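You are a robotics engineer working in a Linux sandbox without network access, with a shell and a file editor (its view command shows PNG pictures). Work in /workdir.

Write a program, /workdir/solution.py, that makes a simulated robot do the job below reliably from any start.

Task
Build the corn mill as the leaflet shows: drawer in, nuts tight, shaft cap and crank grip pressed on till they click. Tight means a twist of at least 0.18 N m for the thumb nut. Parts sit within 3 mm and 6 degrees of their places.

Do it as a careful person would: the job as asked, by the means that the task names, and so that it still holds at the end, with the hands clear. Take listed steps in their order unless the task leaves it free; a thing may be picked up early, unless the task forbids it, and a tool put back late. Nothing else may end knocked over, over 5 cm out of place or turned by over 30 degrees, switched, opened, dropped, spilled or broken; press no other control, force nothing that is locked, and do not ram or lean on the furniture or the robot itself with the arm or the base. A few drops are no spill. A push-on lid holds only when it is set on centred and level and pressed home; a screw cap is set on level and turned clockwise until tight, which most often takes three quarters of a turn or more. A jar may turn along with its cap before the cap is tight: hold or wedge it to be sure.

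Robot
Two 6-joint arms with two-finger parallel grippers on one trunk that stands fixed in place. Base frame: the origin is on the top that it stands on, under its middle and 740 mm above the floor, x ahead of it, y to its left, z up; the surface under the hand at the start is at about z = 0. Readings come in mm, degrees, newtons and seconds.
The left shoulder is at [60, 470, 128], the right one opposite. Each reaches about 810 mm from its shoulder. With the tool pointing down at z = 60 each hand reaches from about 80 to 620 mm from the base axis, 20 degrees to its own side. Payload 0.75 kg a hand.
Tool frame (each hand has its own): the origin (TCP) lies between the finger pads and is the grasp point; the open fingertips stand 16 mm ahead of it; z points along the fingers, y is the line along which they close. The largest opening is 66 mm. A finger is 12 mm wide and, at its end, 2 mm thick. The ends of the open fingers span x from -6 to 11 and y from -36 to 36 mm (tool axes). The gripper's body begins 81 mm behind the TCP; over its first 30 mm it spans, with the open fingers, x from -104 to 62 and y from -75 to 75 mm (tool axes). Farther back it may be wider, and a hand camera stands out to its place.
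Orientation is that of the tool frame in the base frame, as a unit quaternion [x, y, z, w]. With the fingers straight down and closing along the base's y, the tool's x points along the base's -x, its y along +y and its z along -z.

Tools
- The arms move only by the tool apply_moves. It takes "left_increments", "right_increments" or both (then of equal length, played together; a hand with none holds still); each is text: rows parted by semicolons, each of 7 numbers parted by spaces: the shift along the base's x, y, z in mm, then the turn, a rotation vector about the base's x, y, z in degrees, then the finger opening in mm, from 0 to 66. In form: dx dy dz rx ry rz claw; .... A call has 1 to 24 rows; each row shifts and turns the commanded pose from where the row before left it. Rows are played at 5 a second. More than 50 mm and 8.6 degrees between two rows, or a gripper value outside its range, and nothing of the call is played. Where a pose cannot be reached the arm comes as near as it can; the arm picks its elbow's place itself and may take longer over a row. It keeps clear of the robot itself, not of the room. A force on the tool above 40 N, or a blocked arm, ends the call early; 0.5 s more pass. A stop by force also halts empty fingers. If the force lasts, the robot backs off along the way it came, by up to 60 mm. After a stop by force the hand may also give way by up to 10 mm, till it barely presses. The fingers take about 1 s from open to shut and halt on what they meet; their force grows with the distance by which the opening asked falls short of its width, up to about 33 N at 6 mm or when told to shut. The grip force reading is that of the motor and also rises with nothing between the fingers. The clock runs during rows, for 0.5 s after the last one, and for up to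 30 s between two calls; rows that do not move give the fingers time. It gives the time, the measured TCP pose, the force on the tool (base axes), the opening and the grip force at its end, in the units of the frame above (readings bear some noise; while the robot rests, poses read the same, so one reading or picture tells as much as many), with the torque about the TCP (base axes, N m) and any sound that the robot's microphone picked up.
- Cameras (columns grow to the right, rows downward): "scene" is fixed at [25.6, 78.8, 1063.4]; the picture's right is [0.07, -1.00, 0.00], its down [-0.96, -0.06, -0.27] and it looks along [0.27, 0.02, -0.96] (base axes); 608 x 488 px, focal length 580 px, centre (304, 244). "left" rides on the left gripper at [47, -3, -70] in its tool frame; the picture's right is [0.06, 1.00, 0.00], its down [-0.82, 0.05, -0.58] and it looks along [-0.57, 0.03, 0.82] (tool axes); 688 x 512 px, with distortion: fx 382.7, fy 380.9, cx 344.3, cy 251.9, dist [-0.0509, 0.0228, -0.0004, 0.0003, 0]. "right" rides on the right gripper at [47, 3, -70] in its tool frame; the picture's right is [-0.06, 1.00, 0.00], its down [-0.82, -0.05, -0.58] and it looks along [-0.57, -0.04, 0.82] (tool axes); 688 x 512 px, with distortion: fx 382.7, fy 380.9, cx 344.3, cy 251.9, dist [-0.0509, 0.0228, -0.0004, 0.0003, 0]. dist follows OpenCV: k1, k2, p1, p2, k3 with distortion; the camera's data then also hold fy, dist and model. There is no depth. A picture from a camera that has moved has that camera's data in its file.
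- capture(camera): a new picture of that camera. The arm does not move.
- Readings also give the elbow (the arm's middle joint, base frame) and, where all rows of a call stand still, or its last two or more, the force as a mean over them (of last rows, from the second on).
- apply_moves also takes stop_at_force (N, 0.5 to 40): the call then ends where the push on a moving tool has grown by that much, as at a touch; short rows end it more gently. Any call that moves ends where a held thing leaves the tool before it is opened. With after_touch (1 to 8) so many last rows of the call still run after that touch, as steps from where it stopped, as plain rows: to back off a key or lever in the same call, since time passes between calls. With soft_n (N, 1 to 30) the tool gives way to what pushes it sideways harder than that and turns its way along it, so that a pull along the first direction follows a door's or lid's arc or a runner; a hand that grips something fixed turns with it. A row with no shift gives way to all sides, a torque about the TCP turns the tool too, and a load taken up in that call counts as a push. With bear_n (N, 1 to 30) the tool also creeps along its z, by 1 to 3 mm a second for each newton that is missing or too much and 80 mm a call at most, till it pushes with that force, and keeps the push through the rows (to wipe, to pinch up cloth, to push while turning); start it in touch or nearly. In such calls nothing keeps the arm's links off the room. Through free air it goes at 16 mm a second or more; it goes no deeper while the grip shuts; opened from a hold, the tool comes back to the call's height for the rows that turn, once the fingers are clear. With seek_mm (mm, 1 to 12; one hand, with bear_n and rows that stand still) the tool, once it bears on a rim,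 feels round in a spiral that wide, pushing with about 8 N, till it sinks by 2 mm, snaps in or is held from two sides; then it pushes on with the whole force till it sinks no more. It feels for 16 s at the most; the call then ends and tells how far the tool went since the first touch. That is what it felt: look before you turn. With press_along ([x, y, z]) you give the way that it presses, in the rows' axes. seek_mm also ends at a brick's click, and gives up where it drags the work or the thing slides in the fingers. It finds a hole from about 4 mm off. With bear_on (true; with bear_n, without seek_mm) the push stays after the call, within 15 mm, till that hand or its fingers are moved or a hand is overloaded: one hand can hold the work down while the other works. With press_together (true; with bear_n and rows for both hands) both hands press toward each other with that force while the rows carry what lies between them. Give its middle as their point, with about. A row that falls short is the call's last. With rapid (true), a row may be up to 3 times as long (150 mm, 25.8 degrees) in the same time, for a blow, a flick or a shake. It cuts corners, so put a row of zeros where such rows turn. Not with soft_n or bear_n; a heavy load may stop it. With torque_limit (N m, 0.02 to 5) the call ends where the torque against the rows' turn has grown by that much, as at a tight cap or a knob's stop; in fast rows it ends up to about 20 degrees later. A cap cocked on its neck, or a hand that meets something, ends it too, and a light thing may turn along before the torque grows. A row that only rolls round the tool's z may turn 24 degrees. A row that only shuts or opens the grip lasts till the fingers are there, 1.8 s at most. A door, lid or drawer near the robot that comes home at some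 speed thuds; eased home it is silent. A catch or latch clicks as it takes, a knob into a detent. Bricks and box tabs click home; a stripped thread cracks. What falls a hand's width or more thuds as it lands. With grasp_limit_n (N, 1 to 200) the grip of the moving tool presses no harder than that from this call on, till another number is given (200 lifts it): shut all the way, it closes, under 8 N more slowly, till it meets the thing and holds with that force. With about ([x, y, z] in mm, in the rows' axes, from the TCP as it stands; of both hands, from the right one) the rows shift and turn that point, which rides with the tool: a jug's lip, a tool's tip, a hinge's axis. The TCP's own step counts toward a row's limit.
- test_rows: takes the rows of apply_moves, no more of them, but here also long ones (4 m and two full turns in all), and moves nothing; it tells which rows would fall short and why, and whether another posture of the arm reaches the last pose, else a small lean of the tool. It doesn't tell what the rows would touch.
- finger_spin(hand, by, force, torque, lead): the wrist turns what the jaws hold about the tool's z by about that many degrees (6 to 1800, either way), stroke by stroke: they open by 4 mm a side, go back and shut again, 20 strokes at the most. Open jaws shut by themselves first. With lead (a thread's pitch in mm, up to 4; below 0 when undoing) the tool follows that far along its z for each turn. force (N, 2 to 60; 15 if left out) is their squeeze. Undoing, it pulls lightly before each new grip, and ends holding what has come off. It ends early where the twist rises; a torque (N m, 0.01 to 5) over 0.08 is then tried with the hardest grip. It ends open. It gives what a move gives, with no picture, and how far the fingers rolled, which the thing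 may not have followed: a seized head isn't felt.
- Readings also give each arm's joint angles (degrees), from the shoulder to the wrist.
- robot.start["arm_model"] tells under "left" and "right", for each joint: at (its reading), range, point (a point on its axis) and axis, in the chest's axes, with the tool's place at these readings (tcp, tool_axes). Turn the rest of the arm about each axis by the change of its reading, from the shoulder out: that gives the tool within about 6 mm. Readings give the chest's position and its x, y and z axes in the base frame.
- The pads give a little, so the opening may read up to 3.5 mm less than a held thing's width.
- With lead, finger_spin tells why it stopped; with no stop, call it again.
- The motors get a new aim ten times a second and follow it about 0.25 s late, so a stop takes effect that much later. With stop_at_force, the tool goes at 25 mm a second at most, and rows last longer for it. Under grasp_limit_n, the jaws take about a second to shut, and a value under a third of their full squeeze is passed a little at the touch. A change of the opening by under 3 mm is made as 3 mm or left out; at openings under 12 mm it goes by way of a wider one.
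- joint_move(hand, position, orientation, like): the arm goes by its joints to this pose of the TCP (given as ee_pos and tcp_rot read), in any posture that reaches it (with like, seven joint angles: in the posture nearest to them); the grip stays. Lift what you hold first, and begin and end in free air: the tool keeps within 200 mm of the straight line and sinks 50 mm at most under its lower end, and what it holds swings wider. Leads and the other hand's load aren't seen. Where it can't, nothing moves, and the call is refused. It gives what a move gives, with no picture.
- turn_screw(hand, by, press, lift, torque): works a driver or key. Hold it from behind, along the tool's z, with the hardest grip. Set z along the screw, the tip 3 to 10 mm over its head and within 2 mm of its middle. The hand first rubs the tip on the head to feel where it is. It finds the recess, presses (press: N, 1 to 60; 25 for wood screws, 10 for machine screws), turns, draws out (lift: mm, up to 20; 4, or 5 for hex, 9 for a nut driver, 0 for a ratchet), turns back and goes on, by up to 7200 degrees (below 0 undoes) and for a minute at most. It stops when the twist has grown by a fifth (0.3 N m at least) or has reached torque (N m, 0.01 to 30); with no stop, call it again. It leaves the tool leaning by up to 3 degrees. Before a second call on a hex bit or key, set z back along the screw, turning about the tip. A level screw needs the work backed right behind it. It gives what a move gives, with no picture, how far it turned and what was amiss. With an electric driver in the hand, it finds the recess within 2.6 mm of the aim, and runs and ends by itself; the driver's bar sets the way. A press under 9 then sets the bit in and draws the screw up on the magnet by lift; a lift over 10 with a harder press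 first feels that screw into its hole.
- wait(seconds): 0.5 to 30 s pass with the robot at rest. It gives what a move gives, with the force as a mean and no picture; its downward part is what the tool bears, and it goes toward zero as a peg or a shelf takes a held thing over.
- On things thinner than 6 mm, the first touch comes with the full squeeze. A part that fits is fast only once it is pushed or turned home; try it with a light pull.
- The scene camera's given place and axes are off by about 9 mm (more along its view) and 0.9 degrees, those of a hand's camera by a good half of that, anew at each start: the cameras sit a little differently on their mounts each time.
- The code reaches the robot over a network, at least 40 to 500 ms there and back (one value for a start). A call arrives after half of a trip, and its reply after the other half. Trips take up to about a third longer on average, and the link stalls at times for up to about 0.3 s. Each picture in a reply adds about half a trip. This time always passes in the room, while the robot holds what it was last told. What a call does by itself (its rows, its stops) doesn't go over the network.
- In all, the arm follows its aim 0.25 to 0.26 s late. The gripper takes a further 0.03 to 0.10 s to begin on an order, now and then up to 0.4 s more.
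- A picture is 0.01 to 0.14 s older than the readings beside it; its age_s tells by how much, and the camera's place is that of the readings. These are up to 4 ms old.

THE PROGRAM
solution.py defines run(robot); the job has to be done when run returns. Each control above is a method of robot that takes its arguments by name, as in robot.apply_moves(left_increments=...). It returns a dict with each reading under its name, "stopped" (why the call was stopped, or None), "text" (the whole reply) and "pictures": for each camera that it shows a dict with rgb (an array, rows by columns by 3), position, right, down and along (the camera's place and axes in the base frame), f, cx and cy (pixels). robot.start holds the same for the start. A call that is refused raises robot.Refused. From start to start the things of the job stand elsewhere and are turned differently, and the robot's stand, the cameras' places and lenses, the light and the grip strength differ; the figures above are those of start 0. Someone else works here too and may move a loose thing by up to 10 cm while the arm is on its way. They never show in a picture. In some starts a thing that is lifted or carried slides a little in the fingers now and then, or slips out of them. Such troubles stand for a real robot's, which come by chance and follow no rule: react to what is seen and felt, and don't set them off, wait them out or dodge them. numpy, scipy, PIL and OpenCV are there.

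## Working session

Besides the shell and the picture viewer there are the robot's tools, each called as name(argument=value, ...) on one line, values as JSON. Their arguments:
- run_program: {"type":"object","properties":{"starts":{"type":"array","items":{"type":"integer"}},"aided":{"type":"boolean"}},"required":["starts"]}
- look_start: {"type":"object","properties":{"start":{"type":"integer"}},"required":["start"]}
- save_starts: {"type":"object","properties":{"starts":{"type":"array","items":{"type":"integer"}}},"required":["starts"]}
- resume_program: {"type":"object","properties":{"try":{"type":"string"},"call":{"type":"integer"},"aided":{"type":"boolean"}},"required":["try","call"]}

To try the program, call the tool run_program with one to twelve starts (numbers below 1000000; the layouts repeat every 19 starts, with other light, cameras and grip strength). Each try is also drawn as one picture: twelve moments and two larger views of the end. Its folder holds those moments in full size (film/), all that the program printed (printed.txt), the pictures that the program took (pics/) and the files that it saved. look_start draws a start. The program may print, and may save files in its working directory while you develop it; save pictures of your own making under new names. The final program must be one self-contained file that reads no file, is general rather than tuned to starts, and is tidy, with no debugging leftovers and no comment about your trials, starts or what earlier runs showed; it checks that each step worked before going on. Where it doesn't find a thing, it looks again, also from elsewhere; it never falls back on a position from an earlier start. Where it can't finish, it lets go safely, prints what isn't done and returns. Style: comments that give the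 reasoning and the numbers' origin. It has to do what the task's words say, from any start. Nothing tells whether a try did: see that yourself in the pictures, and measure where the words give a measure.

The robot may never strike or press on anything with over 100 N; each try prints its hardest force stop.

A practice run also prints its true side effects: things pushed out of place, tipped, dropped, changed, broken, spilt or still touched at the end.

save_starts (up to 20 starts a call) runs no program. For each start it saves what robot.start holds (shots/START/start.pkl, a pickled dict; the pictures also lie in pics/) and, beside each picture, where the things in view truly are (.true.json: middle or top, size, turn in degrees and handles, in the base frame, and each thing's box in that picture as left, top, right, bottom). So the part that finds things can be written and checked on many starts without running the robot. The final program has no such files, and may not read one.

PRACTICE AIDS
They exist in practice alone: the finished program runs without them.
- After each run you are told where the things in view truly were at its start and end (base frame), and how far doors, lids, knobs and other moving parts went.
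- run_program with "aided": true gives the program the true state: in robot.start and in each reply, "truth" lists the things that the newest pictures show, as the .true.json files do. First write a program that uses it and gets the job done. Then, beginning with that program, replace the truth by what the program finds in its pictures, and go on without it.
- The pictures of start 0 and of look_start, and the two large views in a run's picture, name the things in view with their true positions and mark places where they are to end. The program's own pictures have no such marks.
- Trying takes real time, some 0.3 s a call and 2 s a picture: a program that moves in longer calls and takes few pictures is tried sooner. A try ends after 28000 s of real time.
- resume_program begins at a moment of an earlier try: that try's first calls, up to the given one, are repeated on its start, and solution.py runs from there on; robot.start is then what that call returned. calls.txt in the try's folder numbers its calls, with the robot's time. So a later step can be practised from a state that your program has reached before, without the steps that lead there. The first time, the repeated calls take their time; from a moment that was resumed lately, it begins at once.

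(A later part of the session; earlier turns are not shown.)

```bash
cd /workdir && cat src/60_survey.py src/70_bench.py src/72_look.py
```

```text
# ------------------------------------------------------------------------------------ calibration

# How far the readings may be off: the six joints (degrees), then the camera's place on the hand.
ERROR_DOUBT = np.array([1.5, 0.8, 1.0, 4.0, 2.0, 3.5, 1.5, 1.0, 1.5, 0.5, 0.5, 0.6])
# What is left of a hand's pose error once those are known (play and flex), mm and degrees.
LEFT_OVER = np.array([0.4, 0.4, 0.4, 0.1, 0.1, 0.1])


def lever(arm):
    """How a step of a rigid thing at one point shows at another, `arm` away."""
    M = np.eye(6)
    M[:3, 3:] = -np.radians(np.cross(np.eye(3), arm))
    return M


class Mark:
    """A thing that stands still on a level top, at a known height, and serves as a landmark."""

    def __init__(self, place, height=0.0):
        self.place, self.height = place, height


class Survey:
    """Finds the arms' reading errors together with the landmarks' places: a landmark has to come
    out level, on the table and at one place from wherever either hand sees it."""

    def __init__(self, arms):
        self.arms, self.marks, self.sightings = list(arms), [], []
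        self.doubt = np.diag(np.tile(ERROR_DOUBT, 2) ** 2)

    def slope(self, arm, q, point):
        """How something seen at a point moves with that arm's errors."""
        T, joints, _ = arm.chain.forward(q + arm.errors[:6])
        return lever(point - T[:3, 3]) @ np.c_[joints, np.kron(np.eye(2), T[:3, :3])]

    def unsure(self, arm, point):
        """The covariance of the pose that this arm's camera would now give for a thing at point."""
        k = 12 * self.arms.index(arm)
        slope, move = self.slope(arm, arm.q, point), lever(point - arm.tool[:3, 3])
        return slope @ self.doubt[k:k + 12, k:k + 12] @ slope.T + move @ np.diag(LEFT_OVER ** 2) @ move.T

    def add(self, view, mark, found):
        if mark not in self.marks:
            self.marks.append(mark)
        move = lever(found.place[:3, 3] - view.tool[:3, 3])
        weight = np.linalg.inv(np.linalg.inv(found.known + 1e-6 * np.eye(6)) + move @ np.diag(LEFT_OVER ** 2) @ move.T)
        self.sightings.append((view.arm, view.q, inverse(view.tool) @ found.place, weight, mark))
        for _ in range(3):
            self.improve()

    def improve(self):
        size = 24 + 6 * len(self.marks)
        prior = np.r_[np.tile(ERROR_DOUBT, 2), np.tile([300, 300, 0.3, 0.08, 0.08, 300], len(self.marks))] ** -2.0
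        now = np.concatenate([a.errors for a in self.arms] + [
            np.r_[0, 0, m.place[2, 3] - m.height, swing(UP, m.place[:3, 2])] for m in self.marks])
        normal, pull = np.diag(prior), prior * now
        for arm, q, relative, weight, mark in self.sightings:
            seen = arm.truly(q) @ relative
            miss, slope = gap(seen, mark.place), np.zeros((6, size))
            a, m = 12 * self.arms.index(arm), 24 + 6 * self.marks.index(mark)
            slope[:, a:a + 12], slope[:, m:m + 6] = self.slope(arm, q, seen[:3, 3]), -np.eye(6)
            # A sighting that fits much worse than it should counts for less.
            weight = weight / max(1.0, np.sqrt(miss @ weight @ miss) / 4)
            normal += slope.T @ weight @ slope
            pull += slope.T @ weight @ miss
        self.doubt = np.linalg.inv(normal)
        step = -self.doubt @ pull
        for k, arm in enumerate(self.arms):
            arm.errors = arm.errors + step[12 * k:12 * k + 12]
        for k, mark in enumerate(self.marks):
            mark.place = nudged(mark.place, step[24 + 6 * k:30 + 6 * k])


def snap(arm):
    """A picture from a hand's camera, placed by that arm's corrected pose."""
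    picture = arm.robot.capture(camera=arm.hand)["pictures"][arm.hand]
    if arm.mount is None:
        arm.mount = find_mount(arm, picture)
    view = View(picture, arm.tool @ arm.mount)
    view.arm, view.q, view.tool = arm, arm.q, arm.tool
    hide_fingers(view, view.tool, arm.width)
    return view


def find_mount(arm, picture):
    """The camera's place on the hand, from where it sees the fingers. It is given least well
    along its view, so that depth is searched."""
    given = inverse(arm.read) @ View(picture).place
    view, shape = View(picture, given), fingers(arm.width)
    tries = [slide(view, shape, pose(at=given[:3, 2] * depth), 12, blur=2) for depth in range(-18, 19, 4)]
    found = fit([view], shape, np.eye(4), [6, 6, 6, 0.3, 0.3, 0.3], start=max(tries, key=lambda t: t[1])[0])
    return inverse(found.place) @ given


def lock_on(view, shape, core, guess, doubt, reach, behind=(), good=0.7):
    """Fit a big shape whose pose is known only roughly: first its core is slid over the picture,
    under a few leans, since the camera itself may lean by some degrees more than is read."""
    best = Fit(guess)
    for lean in ((0, 0), (4, 0), (-4, 0), (0, 4), (0, -4)):
        leaned = nudged(guess, np.r_[0, 0, 0, lean, 0], guess[:3, 3] + DECK * UP)
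        start = slide(view, core, leaned, reach, behind, (-6, 0, 6), 2)[0]
        found = fit([view], shape, guess, doubt, behind, (12, 10, 8, 5, 3, 2), start, 7)
        best = max(best, found, key=lambda f: f.share)
        if best.share > good:
            break
    return fit([view], shape, guess, doubt, behind, (3, 2), best.place)


# ------------------------------------------------------------------------------- getting about

def drawn_back(tool, rise):
    """A pose `rise` higher, to which the fingers slide along their pads."""
    along = UP - tool[:3, 1] * tool[2, 1]
    return shifted(tool, along * rise / along[2])


def raised(arm, tool, height):
    """That pose at no less than this height, drawn in or out as far as the arm's reach demands."""
    if height <= tool[2, 3]:
        return tool
    inward = unit((arm.shoulder - tool[:3, 3]) * (1, 1, 0))
    for back in (0, 10, 20, 30, 45, 60, -20, -40, -70):
        up = shifted(tool, (height - tool[2, 3]) * UP + back * inward)
        if arm.joints_for(up) is not None:
            return up
    return None


class Bench:
    """The two arms and all that stands between them."""

    def __init__(self, robot):
        self.robot = robot
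        self.arms = self.left, self.right = Arm(robot, "left"), Arm(robot, "right")
        self.mill = Thing(MILL)
        self.trays = [Thing(TRAY), Thing(TRAY)]    # right, left
        self.parts = [Thing(kind) for kind in KIT]

    def blocks(self, *without):
        """All that is in the way, but for some things and what the hands hold."""
        rows = [MAST] + [[(*arm.shoulder[:2], 0, 0, 0, 105, 40), (*arm.shoulder[:2], 0, 0, 0, 70, 170)] for arm in self.arms]
        tray = self.trays[1].place
        if tray is not None:
            # The leaflet stands just behind the drawer's tray and leans back.
            back = heading(wrap(yaw_of(tray), 180))
            rows.append([(*(tray[:3, 3] + (212 + 0.25 * z) * back)[:2], bearing(back), 50, 230, 0, z + 60) for z in range(0, 300, 60)])
        without += (self.left.held, self.right.held)
        return np.vstack(rows + [t.blocks() for t in [self.mill] + self.trays + self.parts if t not in without])

    def floor(self, points):
        """The height of what things stand on there."""
        trays = np.vstack([np.zeros((0, 7))] + [t.blocks() for t in self.trays if t.place is not None])
        return TRAY_FLOOR * (table_room(points, trays) < -3)

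    @staticmethod
    def clear(arm, tool, width, blocks, load=None):
        """How much room a hand at this pose would have; far below 0 if it is out of reach."""
        q = arm.joints_for(tool, 597.0)
        if q is None:
            return -999.0
        points = carry(tool, hand_skin(round(width)) if load is None else np.vstack([hand_skin(round(width)), load]))
        near = blocks[np.hypot(*(blocks[:, :2] - tool[:2, 3]).T) < 190 + blocks[:, 3:6].sum(axis=1)]
        return min(room(points, near), arm_room(arm, q, blocks))

    def route(self, arm, goal, width):
        """Poses that lead up, over and down to the goal, as low and straight as leaves a finger's
        width of room. Where there is not that much, the roomiest way is taken."""
        start, blocks = arm.tool, self.blocks()
        load = None if arm.held is None else carry(arm.hold, skin(arm.held.kind))

        def room_along(stops, least):
            space = 12.0
            for ends in zip(stops, stops[1:]):
                a, b = (arm.q if T is start else arm.joints_for(T, 601.0) for T in ends)
                if a is None or b is None:
                    return -999.0
                count = 3 + int(max(np.linalg.norm(gap(*ends)[:3]) / 20, abs(a[5] - b[5]) / 14))
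                for T in arm.between(a + arm.errors[:6], b + arm.errors[:6], np.linspace(0, 1, count)[1:-1]):
                    lowest = carry(T, [(0, 0, 16)] if load is None else load)[:, 2].min()
                    space = min(space, lowest, self.clear(arm, T, width, blocks, load))
                    if space <= least:
                        return space
            return space

        best = (1.0, None)
        for swerve in (0, -110, 110):
            for height in np.arange(min(start[2, 3], goal[2, 3]), 400, 16):
                stops = [raised(arm, T, height) for T in (start, goal)]
                if any(T is None for T in stops):
                    continue
                if swerve:
                    ends = [arm.q if T is start else arm.joints_for(T, 601.0) for T in stops]
                    middle = arm.between(*(q + arm.errors[:6] for q in ends), [0.5])[0]
                    stops.insert(1, shifted(middle, swerve * unit((middle[:3, 3] - arm.shoulder) * (1, 1, 0))))
                space = room_along(stops, best[0])
                if space > best[0]:
                    best = (space, stops)
                if space >= 12:
                    return stops
        return best[1]

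    def rise(self, arm):
        """Go straight up till the hand, and what it holds, is clear of everything."""
        blocks = self.blocks()
        load = None if arm.held is None else carry(arm.hold, skin(arm.held.kind))
        stops = [T for T in (shifted(arm.tool, z * UP) for z in range(0, 170, 6)) if arm.joints_for(T, 597.0) is not None]
        free = next((T for T in stops if self.clear(arm, T, arm.width, blocks, load) > 3), None)
        if free is not None and free[2, 3] > arm.tool[2, 3] + 1:
            arm.go(shifted(free, 4 * UP), 20, learn=False)

    def travel(self, arm, goal, claw=None):
        self.rise(arm)
        stops = None if arm.joints_for(goal, 601.0) is None else self.route(arm, goal, max(arm.width, claw or 0))
        if stops is None:
            raise Trouble(f"the {arm.hand} hand has no free way to {np.round(goal[:3, 3])}")
        pace = 45 if arm.held is None else 32
        if np.abs(gap(stops[0], arm.tool)).max() > 4:
            arm.go(stops[0], pace)
        for stop in stops[1:]:
            if np.abs(gap(stop, goal)).max() > 4:
                arm.go(stop, pace, claw=claw)
        arm.go(goal, pace, claw=claw)

    def clear_for(self, arm):
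        """Take the other hand out of this one's way, to its own side."""
        other = self.right if arm is self.left else self.left
        side = np.sign(other.shoulder[1])
        if other.tool[1, 3] * side < 310 or other.tool[2, 3] < 190:
            self.travel(other, pointing((250, 350 * side, 270), -30 * side))


# ---------------------------------------------------------------------------------------- looking

def doubt_at(place, pivot, along, about):
    """The covariance of a pose that may be off along and about the axes of `pivot`."""
    M = lever(place[:3, 3] - pivot[:3, 3]) @ np.kron(np.eye(2), pivot[:3, :3])
    return M @ np.diag(np.r_[along, about] ** 2.0) @ M.T


def levelled(place, z=None):
    return upright(*place[:2, 3], place[2, 3] if z is None else z, yaw_of(place))


class Lookout(Bench):
    """Measures things that are about where they are expected."""

    def __init__(self, robot):
        super().__init__(robot)
        self.survey, self.mark = Survey(self.arms), None

    def view_of(self, arm, point, side=0.0, drop=200.0):
        """A pose, `drop` above a point, from which the hand's camera shows it just below the
        fingertips, or farther up between them where the arm cannot get that near."""
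        out, blocks = bearing(point - arm.shoulder) + side, self.blocks()
        for back in (0, 20, 40, 70, 100, 140, -40, -80):
            for lean in (0, 12, 24):
                tool = pointing(point + drop * UP - (0.43 * drop + back + 3.5 * lean) * heading(out), out, lean)
                if arm.joints_for(tool) is not None and self.clear(arm, tool, 66, blocks) > 15:
                    return tool
        return None

    def look_at(self, arm, point, side=0.0, drop=200.0):
        """A picture of a point, or None if the hand cannot get to see it from that side."""
        tool = self.view_of(arm, point, side, drop)
        if tool is None:
            return None
        self.clear_for(arm)
        self.rise(arm)
        if self.route(arm, tool, 66) is None:
            return None
        self.travel(arm, tool, 66 if arm.held is None else None)
        return snap(arm)

    def screens(self, view, *without):
        """The shapes that may hide something in this picture."""
        held = view.arm.held
        things = [t for t in [self.mill] + self.parts if (t.fitted or t is self.mill) and t.place is not None and t not in without]
        shapes = [t.seen_as() for t in things if np.linalg.norm((t.at - view.eye)[:2]) < 400]
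        return shapes + ([] if held is None or held in without else [held.kind.shape.at(view.tool @ view.arm.hold)])

    def put_mill(self, place):
        for part in self.parts:
            if part.seat is not None:
                part.place = place @ part.seat
        self.mill.place = place

    def lose_mill(self):
        self.mill.lose(max([ROD_TOP] + [part.blocks()[:, 6].max() for part in self.parts if part.fitted]))

    def mill_shapes(self):
        """The body, and its deck alone, each with the parts on it as things that merely hide."""
        fitted = [part.kind.shape.at(part.seat, 0.0) for part in self.parts if part.fitted]
        return Shape([BODY] + fitted), Shape([DECK_SHAPE] + fitted)

    def sight_mill(self, view, loose=False):
        """Measure the mill's body in a picture, which also teaches the arm its reading errors.
        Tell whether it was there, or None if the picture could not show enough of it."""
        guess, (body, deck) = self.mill.place if self.mark is None else self.mark.place, self.mill_shapes()
        behind = self.screens(view, self.mill, *(part for part in self.parts if part.fitted))
        if len(view.outline(body, guess, behind, 4.0)[0]) < 45:
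            return None
        doubt = 4 * self.survey.unsure(view.arm, guess[:3, 3]) + np.diag([1.5, 1.5, 0.5, 0.2, 0.2, 1.0]) ** 2
        found = Fit(guess) if loose else fit([view], body, guess, doubt, behind, (8, 5, 3, 2))
        if found.share < 0.6:
            found = lock_on(view, body, deck, guess, doubt + np.diag([30, 30, 0, 0, 0, 10]) ** 2, 45, behind)
        note("mill", found.share, found.count, gap(found.place, guess), view=view, items=[(body, found.place, behind)])
        if found.share < 0.55 or found.count < 25:
            return False
        off = gap(found.place, guess)
        if self.mark is None or off @ np.linalg.solve(doubt, off) > 12:
            self.mark = Mark(levelled(found.place, 0.0))    # it stands somewhere new
        self.survey.add(view, self.mark, found)
        # The picture moves with the arm's corrected pose. The mill is then taken just as this
        # picture shows it, which leaves the arm's play out of the moves that follow.
        self.put_mill(view.arm.tool @ inverse(view.tool) @ found.place)
        view.tool, view.place = view.arm.tool, view.arm.tool @ view.arm.mount
        return True

    def checked(self, view):
        """That picture, after the mill has been measured anew in it, if it shows."""
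        if self.sight_mill(view) is False:
            self.lose_mill()
            raise Trouble("the mill is not where it was")
        return view

    def mill_picture(self, arm):
        return self.checked(snap(arm))

    def study_mill(self, arm, sides, loose=False):
        """Measure the mill from several sides; tell in how many pictures it was found."""
        seen = 0
        for side in sides:
            view = self.look_at(arm, self.mill.at + 60 * UP, side, 215)
            seen += view is not None and bool(self.sight_mill(view, loose and not seen))
        return seen

    def sight(self, view, thing, reach=14.0):
        """Measure a loose thing that is about where it was seen last."""
        guess, shape = thing.place, thing.kind.shape
        behind = self.screens(view, thing)
        start = slide(view, shape, guess, reach, behind, (0,) if thing.kind.round else (-5, 0, 5))[0]
        doubt = self.survey.unsure(view.arm, guess[:3, 3]) + np.diag([reach, reach, 0.5, 0.3, 0.3, 6.0]) ** 2
        found = fit([view], shape, guess, doubt, behind, (6, 4, 3, 2), start, size_doubt=0.01)
        note("sight " + thing.kind.name, found.share, found.count, gap(found.place, guess), view=view, items=[(shape, found.place, behind)])
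        if found.share < 0.4 or found.count < 12:
            return False
        spin = 0 if thing.kind.round else gap(found.place, guess)[5]
        thing.place = pose(turn(spin * UP) @ guess[:3, :3], found.place[:3, 3])
        return True

    def sight_held(self, view):
        """Measure how the held thing lies between the fingers; tell whether it was seen there."""
        arm = view.arm
        shape, guess = arm.held.kind.shape, view.tool @ arm.hold
        pads, behind = view.tool @ pose(at=(3, 0, 10)), self.screens(view, arm.held)
        doubt = doubt_at(guess, pads, (1.5, 0.7, 1.0), (1.0, 1.5, 1.0))
        found = fit([view], shape, guess, doubt, behind, (8, 5, 3, 2, 2), size_doubt=0.01)
        doubt = doubt_at(guess, pads, (5.0, 1.5, 6.0), (3.0, 12.0, 3.0))
        for tip, swung in [(0, 0), (4, 0), (-4, 0)] + [(0, way * angle) for angle in (6, 13, 21, 30) for way in (-1, 1)]:
            if found.share > 0.6:
                break
            # It may have slid or swung in the grip.
            start = nudged(guess, np.r_[0, 0, 0, pads[:3, :2] @ (tip, swung)], pads[:3, 3])
            other = fit([view], shape, guess, doubt, behind, (8, 5, 3, 2, 2), slide(view, shape, start, 12, behind)[0], size_doubt=0.01)
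            if other.share > found.share + 0.12:
                found = other
        note("held " + arm.held.kind.name, found.share, found.count, arm.width, gap(inverse(view.tool) @ found.place, arm.hold), view=view, items=[(shape, found.place, behind)])
        if found.share > 0.35:
            arm.hold = inverse(view.tool) @ found.place
        return found.share > 0.35

    def check_held(self, view):
        if not self.sight_held(view):
            raise Trouble(f"the {view.arm.held.kind.name} is not seen between the fingers")

    def sight_fitted(self, view, thing):
        """Where a part is that has just been let go on the mill, or None if it is not seen."""
        guess, behind, shape = thing.place, self.screens(view, thing), thing.kind.shape
        doubt = np.diag([1.0, 1.0, 6.0, 2.0, 2.0, 3.0]) ** 2
        tries = [fit([view], shape, guess, doubt, behind, (5, 3, 2), shifted(guess, z * UP), size_doubt=0.01) for z in (0, 4, 8, 13, 19)]
        found = max(tries, key=lambda f: f.share - 0.008 * abs(f.place[2, 3] - guess[2, 3]))
        note("fitted " + thing.kind.name, found.share, found.count, gap(found.place, guess), view=view, items=[(shape, found.place, behind)])
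        return found.place if found.share > 0.3 and found.count > 8 else None
```

```bash
cd /workdir && cat src/75_find.py src/78_hands.py
```

```text
# ---------------------------------------------------------------------------------------- finding

# Colours are ranges of a picture's tint.
RED = [(0.65, 9), (-1.0, 0.3), (0, 9)]
BRASS = [(0.2, 0.65), (-9, -0.72), (3.8, 9)]
WOOD = [(0.24, 0.56), (-0.72, -0.33), (3.8, 9)]
BLACK = [(-0.1, 0.32), (-0.36, 0.1), (0, 4.62)]
STEEL = [(-0.05, 0.3), (-0.38, 0.05), (3.6, 5.3)]
WHITE = [(-0.1, 0.24), (-0.33, 0.05), (4.6, 9)]
CREAM = [(-0.05, 0.24), (-0.4, -0.15), (4.6, 9)]
# For each kind its colour, and a patch by which it is noticed: colour, middle and width. The most
# telling kinds come first, since what is found is not looked at again for the others.
LOOKS = {MILL: (BLACK, BLACK, (0, 0, DECK), 100), HOPPER: (RED, RED, (0, 0, 45), 70), DRAWER: (WOOD, BRASS, (0, -62, 25), 18),
         BRIDGE: (BLACK, BLACK, (0, 0, 8), 22), CRANK: (RED, RED, (0, 0, 10), 20), RING: (STEEL, STEEL, (0, 0, 25), 40),
         SHAFT: (STEEL, STEEL, (0, 0, 12), 20), PILLAR: (BRASS, BRASS, (0, 0, 40), 14), NUT: (BRASS, BRASS, (0, 0, 9), 22),
         GRIP: (WOOD, WOOD, (0, 0, 25), 24), COLLAR: (WHITE, WHITE, (0, 0, 13), 28), CAP: (BLACK, BLACK, (0, 0, 9), 15),
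         SPRING: (STEEL, STEEL, (0, 0, 8), 14)}


def stances(kind):
    """A thing's poses on a level top, so finely turned that its far end moves by 8 mm a step."""
    far = np.linalg.norm(skin(kind)[:, :2] - LOOKS[kind][2][:2], axis=1).max()
    return [upright(0, 0, 0, yaw) for yaw in ([0] if kind.round else np.arange(0, kind.period, 460 / far))]


def scan(view, kind, shape, poses, floor, allowed, blur=1.5, most=6):
    """The places where a picture best shows a shape: its edges are tried, in each of the poses,
    wherever the kind's patch of colour may be."""
    _, colour, patch, width = LOOKS[kind]
    step = int(1.5 * blur + 0.5)
    mask = cv2.blur((view.coloured(colour) & ~view.hidden).astype(np.float32), (int(1.2 * width),) * 2)
    v, u = np.nonzero((mask > 0.35)[::step, ::step])
    hits = []
    for stance in poses if len(u) else ():
        mark = carry(stance, patch)
        if not hits or abs(mark[2] - height) > 1:
            height, pixels = mark[2], step * np.c_[u, v]
            spots = view.on_level(pixels, height + floor(view.on_level(pixels, height)))
            spots = spots[(np.linalg.norm(spots - view.eye, axis=1) < 560) & allowed(spots)]
            cells = np.unique(np.floor(spots[:, :2] / 80), axis=0, return_inverse=True)[1].ravel()
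        for cell in np.unique(cells):
            here = spots[cells == cell]
            middle = here.mean(axis=0)
            place = shifted(stance, middle - mark)
            points, runs, weights = view.outline(shape, place, (), 5 * blur, False)
            score = view.agreement(carry(place, points) + (here - middle)[:, None], runs @ place[:3, :3].T, weights, blur, 0.7)
            for _ in range(2):
                k = score.argmax()
                hits.append((score[k], shifted(stance, here[k] - mark)))
                score[np.linalg.norm(here - here[k], axis=1) < width] = -1
    return distinct([hit for hit in hits if hit[0] > 0.06], kind)[:most]


def distinct(hits, kind):
    """The hits by merit, without those that repeat a better one."""
    kept = []
    for merit, place in sorted(hits, key=lambda hit: -hit[0])[:60]:
        steps = (gap(place, other) for _, other in kept)
        if not any(np.linalg.norm(s[:3]) < 10 and np.linalg.norm(s[3:]) < 20 for s in steps):
            kept.append((merit, place))
    return kept


def weigh(views, kind, guess):
    """How much speaks for a thing at about this place, and the place as the best picture has it.
    Edges that are there count for it and missing ones against; its colour has to be right."""
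    merit, best = 0.0, Fit(guess)
    for view in views:
        if len(view.outline(kind.shape, guess, (), 4.0)[0]) < 12:
            continue
        start = slide(view, kind.shape, guess, 5)[0]
        found = fit([view], kind.shape, guess, (3, 3, 1.5, 0.7, 0.7, 4), (), (4, 3, 2), start)
        pixels = view.pixels_of(kind.shape, found.place)
        colour = view.read(view.coloured(LOOKS[kind][0]), pixels).mean() if len(pixels) else 0.0
        size = len(view.outline(kind.shape, found.place, (), 4.0)[0]) / len(view.outline(kind.shape, found.place, (), 4.0, False)[0])
        merit += size * (found.share * min(1.0, colour / 0.6) - 0.5)
        best = max(best, found, key=lambda f: f.count)
    return merit, best.place


def find_tray(views, side):
    """A tray's place on one side of the table: where a 300 x 220 mm window has the most cream
    within it and the most wood round it."""
    xs, ys = np.arange(60, 640, 4), side * np.arange(-60, 620, 4)
    points = grid(xs, ys) + 8 * UP
    cream, wood, seen = np.zeros((3, len(points)), np.float32)
    for view in views:
        pixels = view.project(points)
        shown = view.shows(pixels) & (unit(points - view.eye) @ view.place[:3, 2] > 0.6)
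        cream += shown * view.read(view.coloured(CREAM), pixels)
        wood += shown * view.read(view.coloured(WOOD), pixels)
        seen += shown
    cream, wood = ((a / np.maximum(seen, 1)).reshape(len(xs), len(ys)) for a in (cream, wood))
    window, best = grid(np.arange(-200, 201, 4), side * np.arange(-200, 201, 4)), (0.3, None)
    for yaw in np.arange(-90, 90, 1.5):
        beyond = table_room(window, Thing(TRAY, upright(0, 0, 0, yaw)).blocks()).reshape(101, 101)
        inside, around = (beyond < 0).astype(np.float32), (np.abs(beyond - 12) < 12).astype(np.float32)
        score = sum(cv2.filter2D(image, -1, kernel / inside.sum(), borderType=cv2.BORDER_CONSTANT)
                    for image, kernel in ((cream - wood, inside), (wood, around)))
        i, j = np.unravel_index(score.argmax(), score.shape)
        if score[i, j] > best[0]:
            best = (score[i, j], upright(xs[i], ys[j], 0, yaw))
    note("tray", side, best[0], best[1] is not None and np.r_[best[1][:2, 3], yaw_of(best[1])])
    return best[1]


def lettering(view, place):
    """How much more gold there is on the deck's front, over the opening, than on its back."""
    strips = [view.project(carry(place, grid(range(-30, 31), side * np.arange(42, 60)) + DECK * UP)) for side in (-1, 1)]
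    if not all(view.shows(strip).mean() > 0.6 for strip in strips):
        return 0.0
    gold = view.tint[..., 0] - view.tint[..., 1] > 0.62
    return np.subtract(*(view.read(gold, strip[view.shows(strip)]).mean() for strip in strips))


def sweep(near):
    """Points all over the table, by their distance from a first one."""
    points = grid(range(130, 440, 150), range(-520, 530, 210))
    return [near * np.array([1.0, 1.0, 0.0])] + sorted(points, key=lambda p: np.linalg.norm(p - near))


class Finder(Lookout):
    """Searches the table for things whose places are not known."""

    def nearer(self, point):
        """The hand that sees a point better; the left one, which does the fine work, is preferred."""
        return self.left if self.left.range_to(point) < max(560, self.right.range_to(point)) else self.right

    def spot_mill(self, view):
        """The mill's place in a picture, though maybe turned by half a turn; or None."""
        if view is None:
            return None
        body, deck = self.mill_shapes()
        hits = scan(view, MILL, deck, [upright(0, 0, 0, yaw) for yaw in range(0, 180, 6)],
                    lambda p: 0.0, lambda p: p[:, 0] > 60, 3.0, 3)
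        best = Fit(None)
        for _, guess in hits:
            for yaw in (0, 180):
                found = lock_on(view, body, deck, guess @ upright(0, 0, 0, yaw), (15, 15, 15, 4, 4, 6), 16)
                if found.count > 80 and found.share > best.share:
                    best = found
            if best.share > 0.8:
                break
        note("spot mill", best.share, best.count, view=view, items=[(body, best.place, ())] if best.count else [])
        return best.place if best.share > 0.62 else None

    def find_mill(self):
        """Find the body, tell its front from its back, and measure it with the left hand."""
        for point in sweep(np.array([330.0, 80, 0]) if self.mill.haunt is None else self.mill.haunt[:3] * (1, 1, 0)):
            arm = self.nearer(point)
            rough = self.spot_mill(self.look_at(arm, point, 0, 235 if self.mill.haunt is None else 280))
            for side in () if rough is None else (0, 45, -45):
                view = self.look_at(arm, rough[:3, 3] * (1, 1, 0) + 60 * UP, side, 215)
                place = self.spot_mill(view)
                gold = 0.0 if place is None else lettering(view, place)
                note("gold", gold)
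                if abs(gold) > 0.1:
                    self.put_mill(levelled(place @ upright(0, 0, 0, 0 if gold > 0 else 180), 0.0))
                    self.mark = None
                    if self.study_mill(self.left, (0, 45, -45), True):
                        return
                    self.lose_mill()
        raise Trouble("the mill's body is not to be seen")

    def detect(self, views, thing):
        """Look for one part in some pictures of the same ground, apart from all that is known."""
        kind, known = thing.kind, self.blocks(*self.trays, *(t for t in self.parts if t.place is None))

        def free(points):
            return (table_room(points, known) > 0) & (points[:, 0] > -60) & (points[:, 0] < 620)

        hits = distinct([hit for view in views for hit in scan(view, kind, kind.shape, stances(kind), self.floor, free)], kind)
        weighed = [weigh(views, kind, place) for _, place in hits[:6]]
        merit, place = max(weighed, key=lambda w: w[0], default=(0.0, None))
        note("detect " + kind.name, np.array([w[0] * 10 for w in weighed]), place is not None and place[:3, 3])
        if merit > 0.15 * len(views):
            thing.place = levelled(place, float(self.floor(place[None, :3, 3])[0]))
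            for view in views:
                view.hidden |= view.cover(kind.shape, place)

    def detect_all(self, views, things):
        views = [view for view in views if view is not None]
        for view in views:
            for thing in [self.mill] + self.parts:
                if thing.place is not None and thing is not view.arm.held:
                    view.hidden |= view.cover(thing.kind.shape, thing.place)
        for thing in sorted(things, key=lambda t: list(LOOKS).index(t.kind)):
            if thing.place is None and views:
                self.detect(views, thing)

    def search(self, things, near):
        """Look round a point, and then ever farther from it, till these parts are found."""
        for point in sweep(near):
            if all(thing.place is not None for thing in things):
                return
            arm = self.nearer(point)
            self.detect_all([self.look_at(arm, point, side * np.sign(arm.shoulder[1])) for side in (0, 50)], things)
        missing = [thing.kind.name for thing in things if thing.place is None]
        if missing:
            raise Trouble("not found on the table: " + ", ".join(missing))

    def find_all(self):
        """Find the body, on which both arms learn their errors, then each side's tray and parts."""
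        if self.mill.place is None:
            self.find_mill()
        if self.study_mill(self.right, (0, 35, -35), True) + self.study_mill(self.left, (0,)) < 3:
            raise Trouble("the two hands do not agree on the mill's place")
        sides = {}
        for arm, tray in zip((self.right, self.left), self.trays):
            side = np.sign(arm.shoulder[1])
            first = [self.look_at(arm, np.array([330.0, y * side, 0]), 25 * side) for y in (200, 330)]
            rough = find_tray([view for view in first if view is not None], side)
            if rough is None:
                raise Trouble(f"no tray is seen before the {arm.hand} hand")
            views = [self.look_at(arm, rough[:3, 3] + (x, 0, 0), turn * side) for x, turn in ((40, 0), (20, 50), (-120, 0))]
            sides[arm] = [view for view in views if view is not None]
            found = find_tray([view for view in first + views if view is not None], side)
            tray.place = rough if found is None else found
        for views in sides.values():
            self.detect_all(views, self.parts)
        self.search(self.parts, self.trays[1].at - (170, 0, 0))


# ----------------------------------------------------------------------------- taking and putting

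def opening(kind):
    return min(66.0, kind.width + 18)


def hover(thing, tool):
    """How far above its hold a hand waits, with the fingertips just over the thing's top."""
    return max(14.0, thing.blocks()[:, 6].max() + 14 - carry(tool, (3.5, 0, 16))[2])


class Hands(Finder):
    def awkwardness(self, arm, tool, rise, width, blocks):
        """What speaks against working at this pose and `rise` above it: little room, a twisted
        wrist, a stretched arm, a leaning hand."""
        high = drawn_back(tool, rise)
        if arm.joints_for(high) is None:
            return np.inf
        space = min(self.clear(arm, T, width, blocks) for T in (tool, high))
        if space < 1:
            return np.inf
        q, stretch = arm.joints_for(tool, 601.0), np.linalg.norm(carry(high, (0, 0, -200)) - arm.shoulder)
        return (2 * max(0, 10 - space) + abs(q[5]) / 25 + max(0, abs(q[5]) - 150) + abs(q[3]) / 6
                + max(0, stretch - 560) / 3 + (180 - lean_of(tool)) / 3)

    def choose(self, arm, thing, places, rise, extra=lambda tool: 0):
        """The best way to hold a thing, given where it is and the places where it may go."""
        kind, blocks = thing.kind, self.blocks(thing, *self.trays)
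        costs, best = {}, (np.inf, None, None)
        for hold in kind.holds:
            tool = thing.place @ hold
            if (180 - lean_of(tool)) / 1.5 > best[0]:
                continue
            first = self.awkwardness(arm, tool, hover(thing, tool), opening(kind), blocks)
            for place in places if first < best[0] else ():
                tool = place @ hold
                key = tuple(np.round(tool[:3].ravel(), 1))
                if key not in costs:
                    costs[key] = self.awkwardness(arm, tool, rise, kind.width + 9, blocks) + extra(tool)
                if first + costs[key] < best[0]:
                    best = (first + costs[key], hold, place)
        if best[1] is None:
            raise Trouble(f"the {arm.hand} hand finds no way to take the {kind.name}")
        return best[1:]

    def pick(self, arm, thing, hold):
        kind = thing.kind
        rise = hover(thing, thing.place @ hold)
        above = drawn_back(thing.place @ hold, rise)
        self.clear_for(arm)
        # Fingers that are nearly shut would hide most of a thing that is held by its wall.
        self.travel(arm, above, 66 if kind.width < 5 and self.clear(arm, above, 66, self.blocks()) > 5 else opening(kind))
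        if not self.sight(snap(arm), thing):
            thing.lose()
            raise Trouble(f"the {kind.name} is no longer where it was")
        if arm.claw != opening(kind):
            arm.grip(opening(kind))
        goal = thing.place @ hold
        arm.settle(drawn_back(goal, rise - 6), within=1.5, tries=3)
        arm.go(drawn_back(goal, 3), 12)
        arm.settle(goal, within=0.9, tries=4)
        width = arm.grip(0)
        if not max(0.8, kind.width - 4.5) < width < kind.width + 4:
            arm.grip(opening(kind))
            arm.go(drawn_back(goal, rise), 20)
            thing.lose()
            raise Trouble(f"the fingers closed to {width:.1f} mm on the {kind.name}")
        # Closing centres the thing between the pads.
        arm.held, arm.hold, arm.rest = thing, inverse(arm.tool) @ thing.place, thing.place
        arm.hold[1, 3] = inverse(hold)[1, 3]
        thing.seat = None
        arm.go(shifted(goal, 24 * UP), 15)    # clear of the tray's pegs

    def let_go(self, arm, rise):
        thing, tool = arm.held, arm.tool
        thing.place = tool @ arm.hold
        arm.relax()
        arm.grip(thing.kind.width + 10)
        arm.held = None
        arm.go(drawn_back(tool, rise), 20)

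    def put(self, arm, place):
        """Stand the held thing on the table."""
        thing, arm.rest = arm.held, place
        self.travel(arm, shifted(place, 14 * UP) @ inverse(arm.hold))
        self.sight_held(snap(arm))
        goal = place @ inverse(arm.hold)
        arm.go(shifted(goal, 5 * UP), 15)
        left = arm.advance(goal, -UP, 2.5, 4.0, press=True)
        note("put", left, arm.force)
        thing.place = place
        self.let_go(arm, hover(thing, goal))
        thing.place = shifted(place, (thing.at - place[:3, 3]) * (1, 1, 0))

    def spots(self, mill_at, blocks):
        """Points of the table that both hands reach, and what speaks against each as a place to
        hand over, with the mill at mill_at: a long reach, little room, the mill under the arm."""
        points = grid(range(105, 340, 15), range(-90, 100, 15))
        reach = np.max([np.linalg.norm((points - arm.shoulder)[:, :2], axis=1) for arm in self.arms], axis=0)
        space = table_room(points, blocks)
        to_mill = (np.asarray(mill_at)[..., None, :] - points)[..., :2]
        to_shoulder = unit((self.left.shoulder - points)[:, :2])
        beside = np.abs(to_mill[..., 0] * to_shoulder[:, 1] - to_mill[..., 1] * to_shoulder[:, 0])
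        apart = np.linalg.norm(to_mill, axis=-1)
        cost = (reach - 470) / 2 + 2 * np.maximum(0, reach - 530) + np.maximum(0, 65 - space) + np.maximum(0, 190 - apart)
        return points, cost + np.maximum(0, 100 - beside) / 3 + 999 * ((space < 35) | (apart < 135))

    def hand_over(self, thing):
        """The right hand stands a part on the table where the left hand can take it."""
        blocks = self.blocks(thing)
        points, costs = self.spots(self.mill.at, self.blocks(thing, self.mill))
        for k in np.argsort(costs)[:24:3]:
            places = [upright(*points[k], yaw) for yaw in range(0, 360, 15)]
            places = [T for T in places if room(carry(T, skin(thing.kind)), blocks) > 15 and (
                thing.kind.round or all(self.left.joints_for(T @ hold) is not None for hold in thing.kind.holds))]
            try:
                hold, place = self.choose(self.right, thing, places, 35)
                self.choose(self.left, Thing(thing.kind, place), [place], 0)
            except Trouble:
                continue
            self.pick(self.right, thing, hold)
            return self.put(self.right, place)
        raise Trouble(f"there is no place to hand over the {thing.kind.name}")
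```

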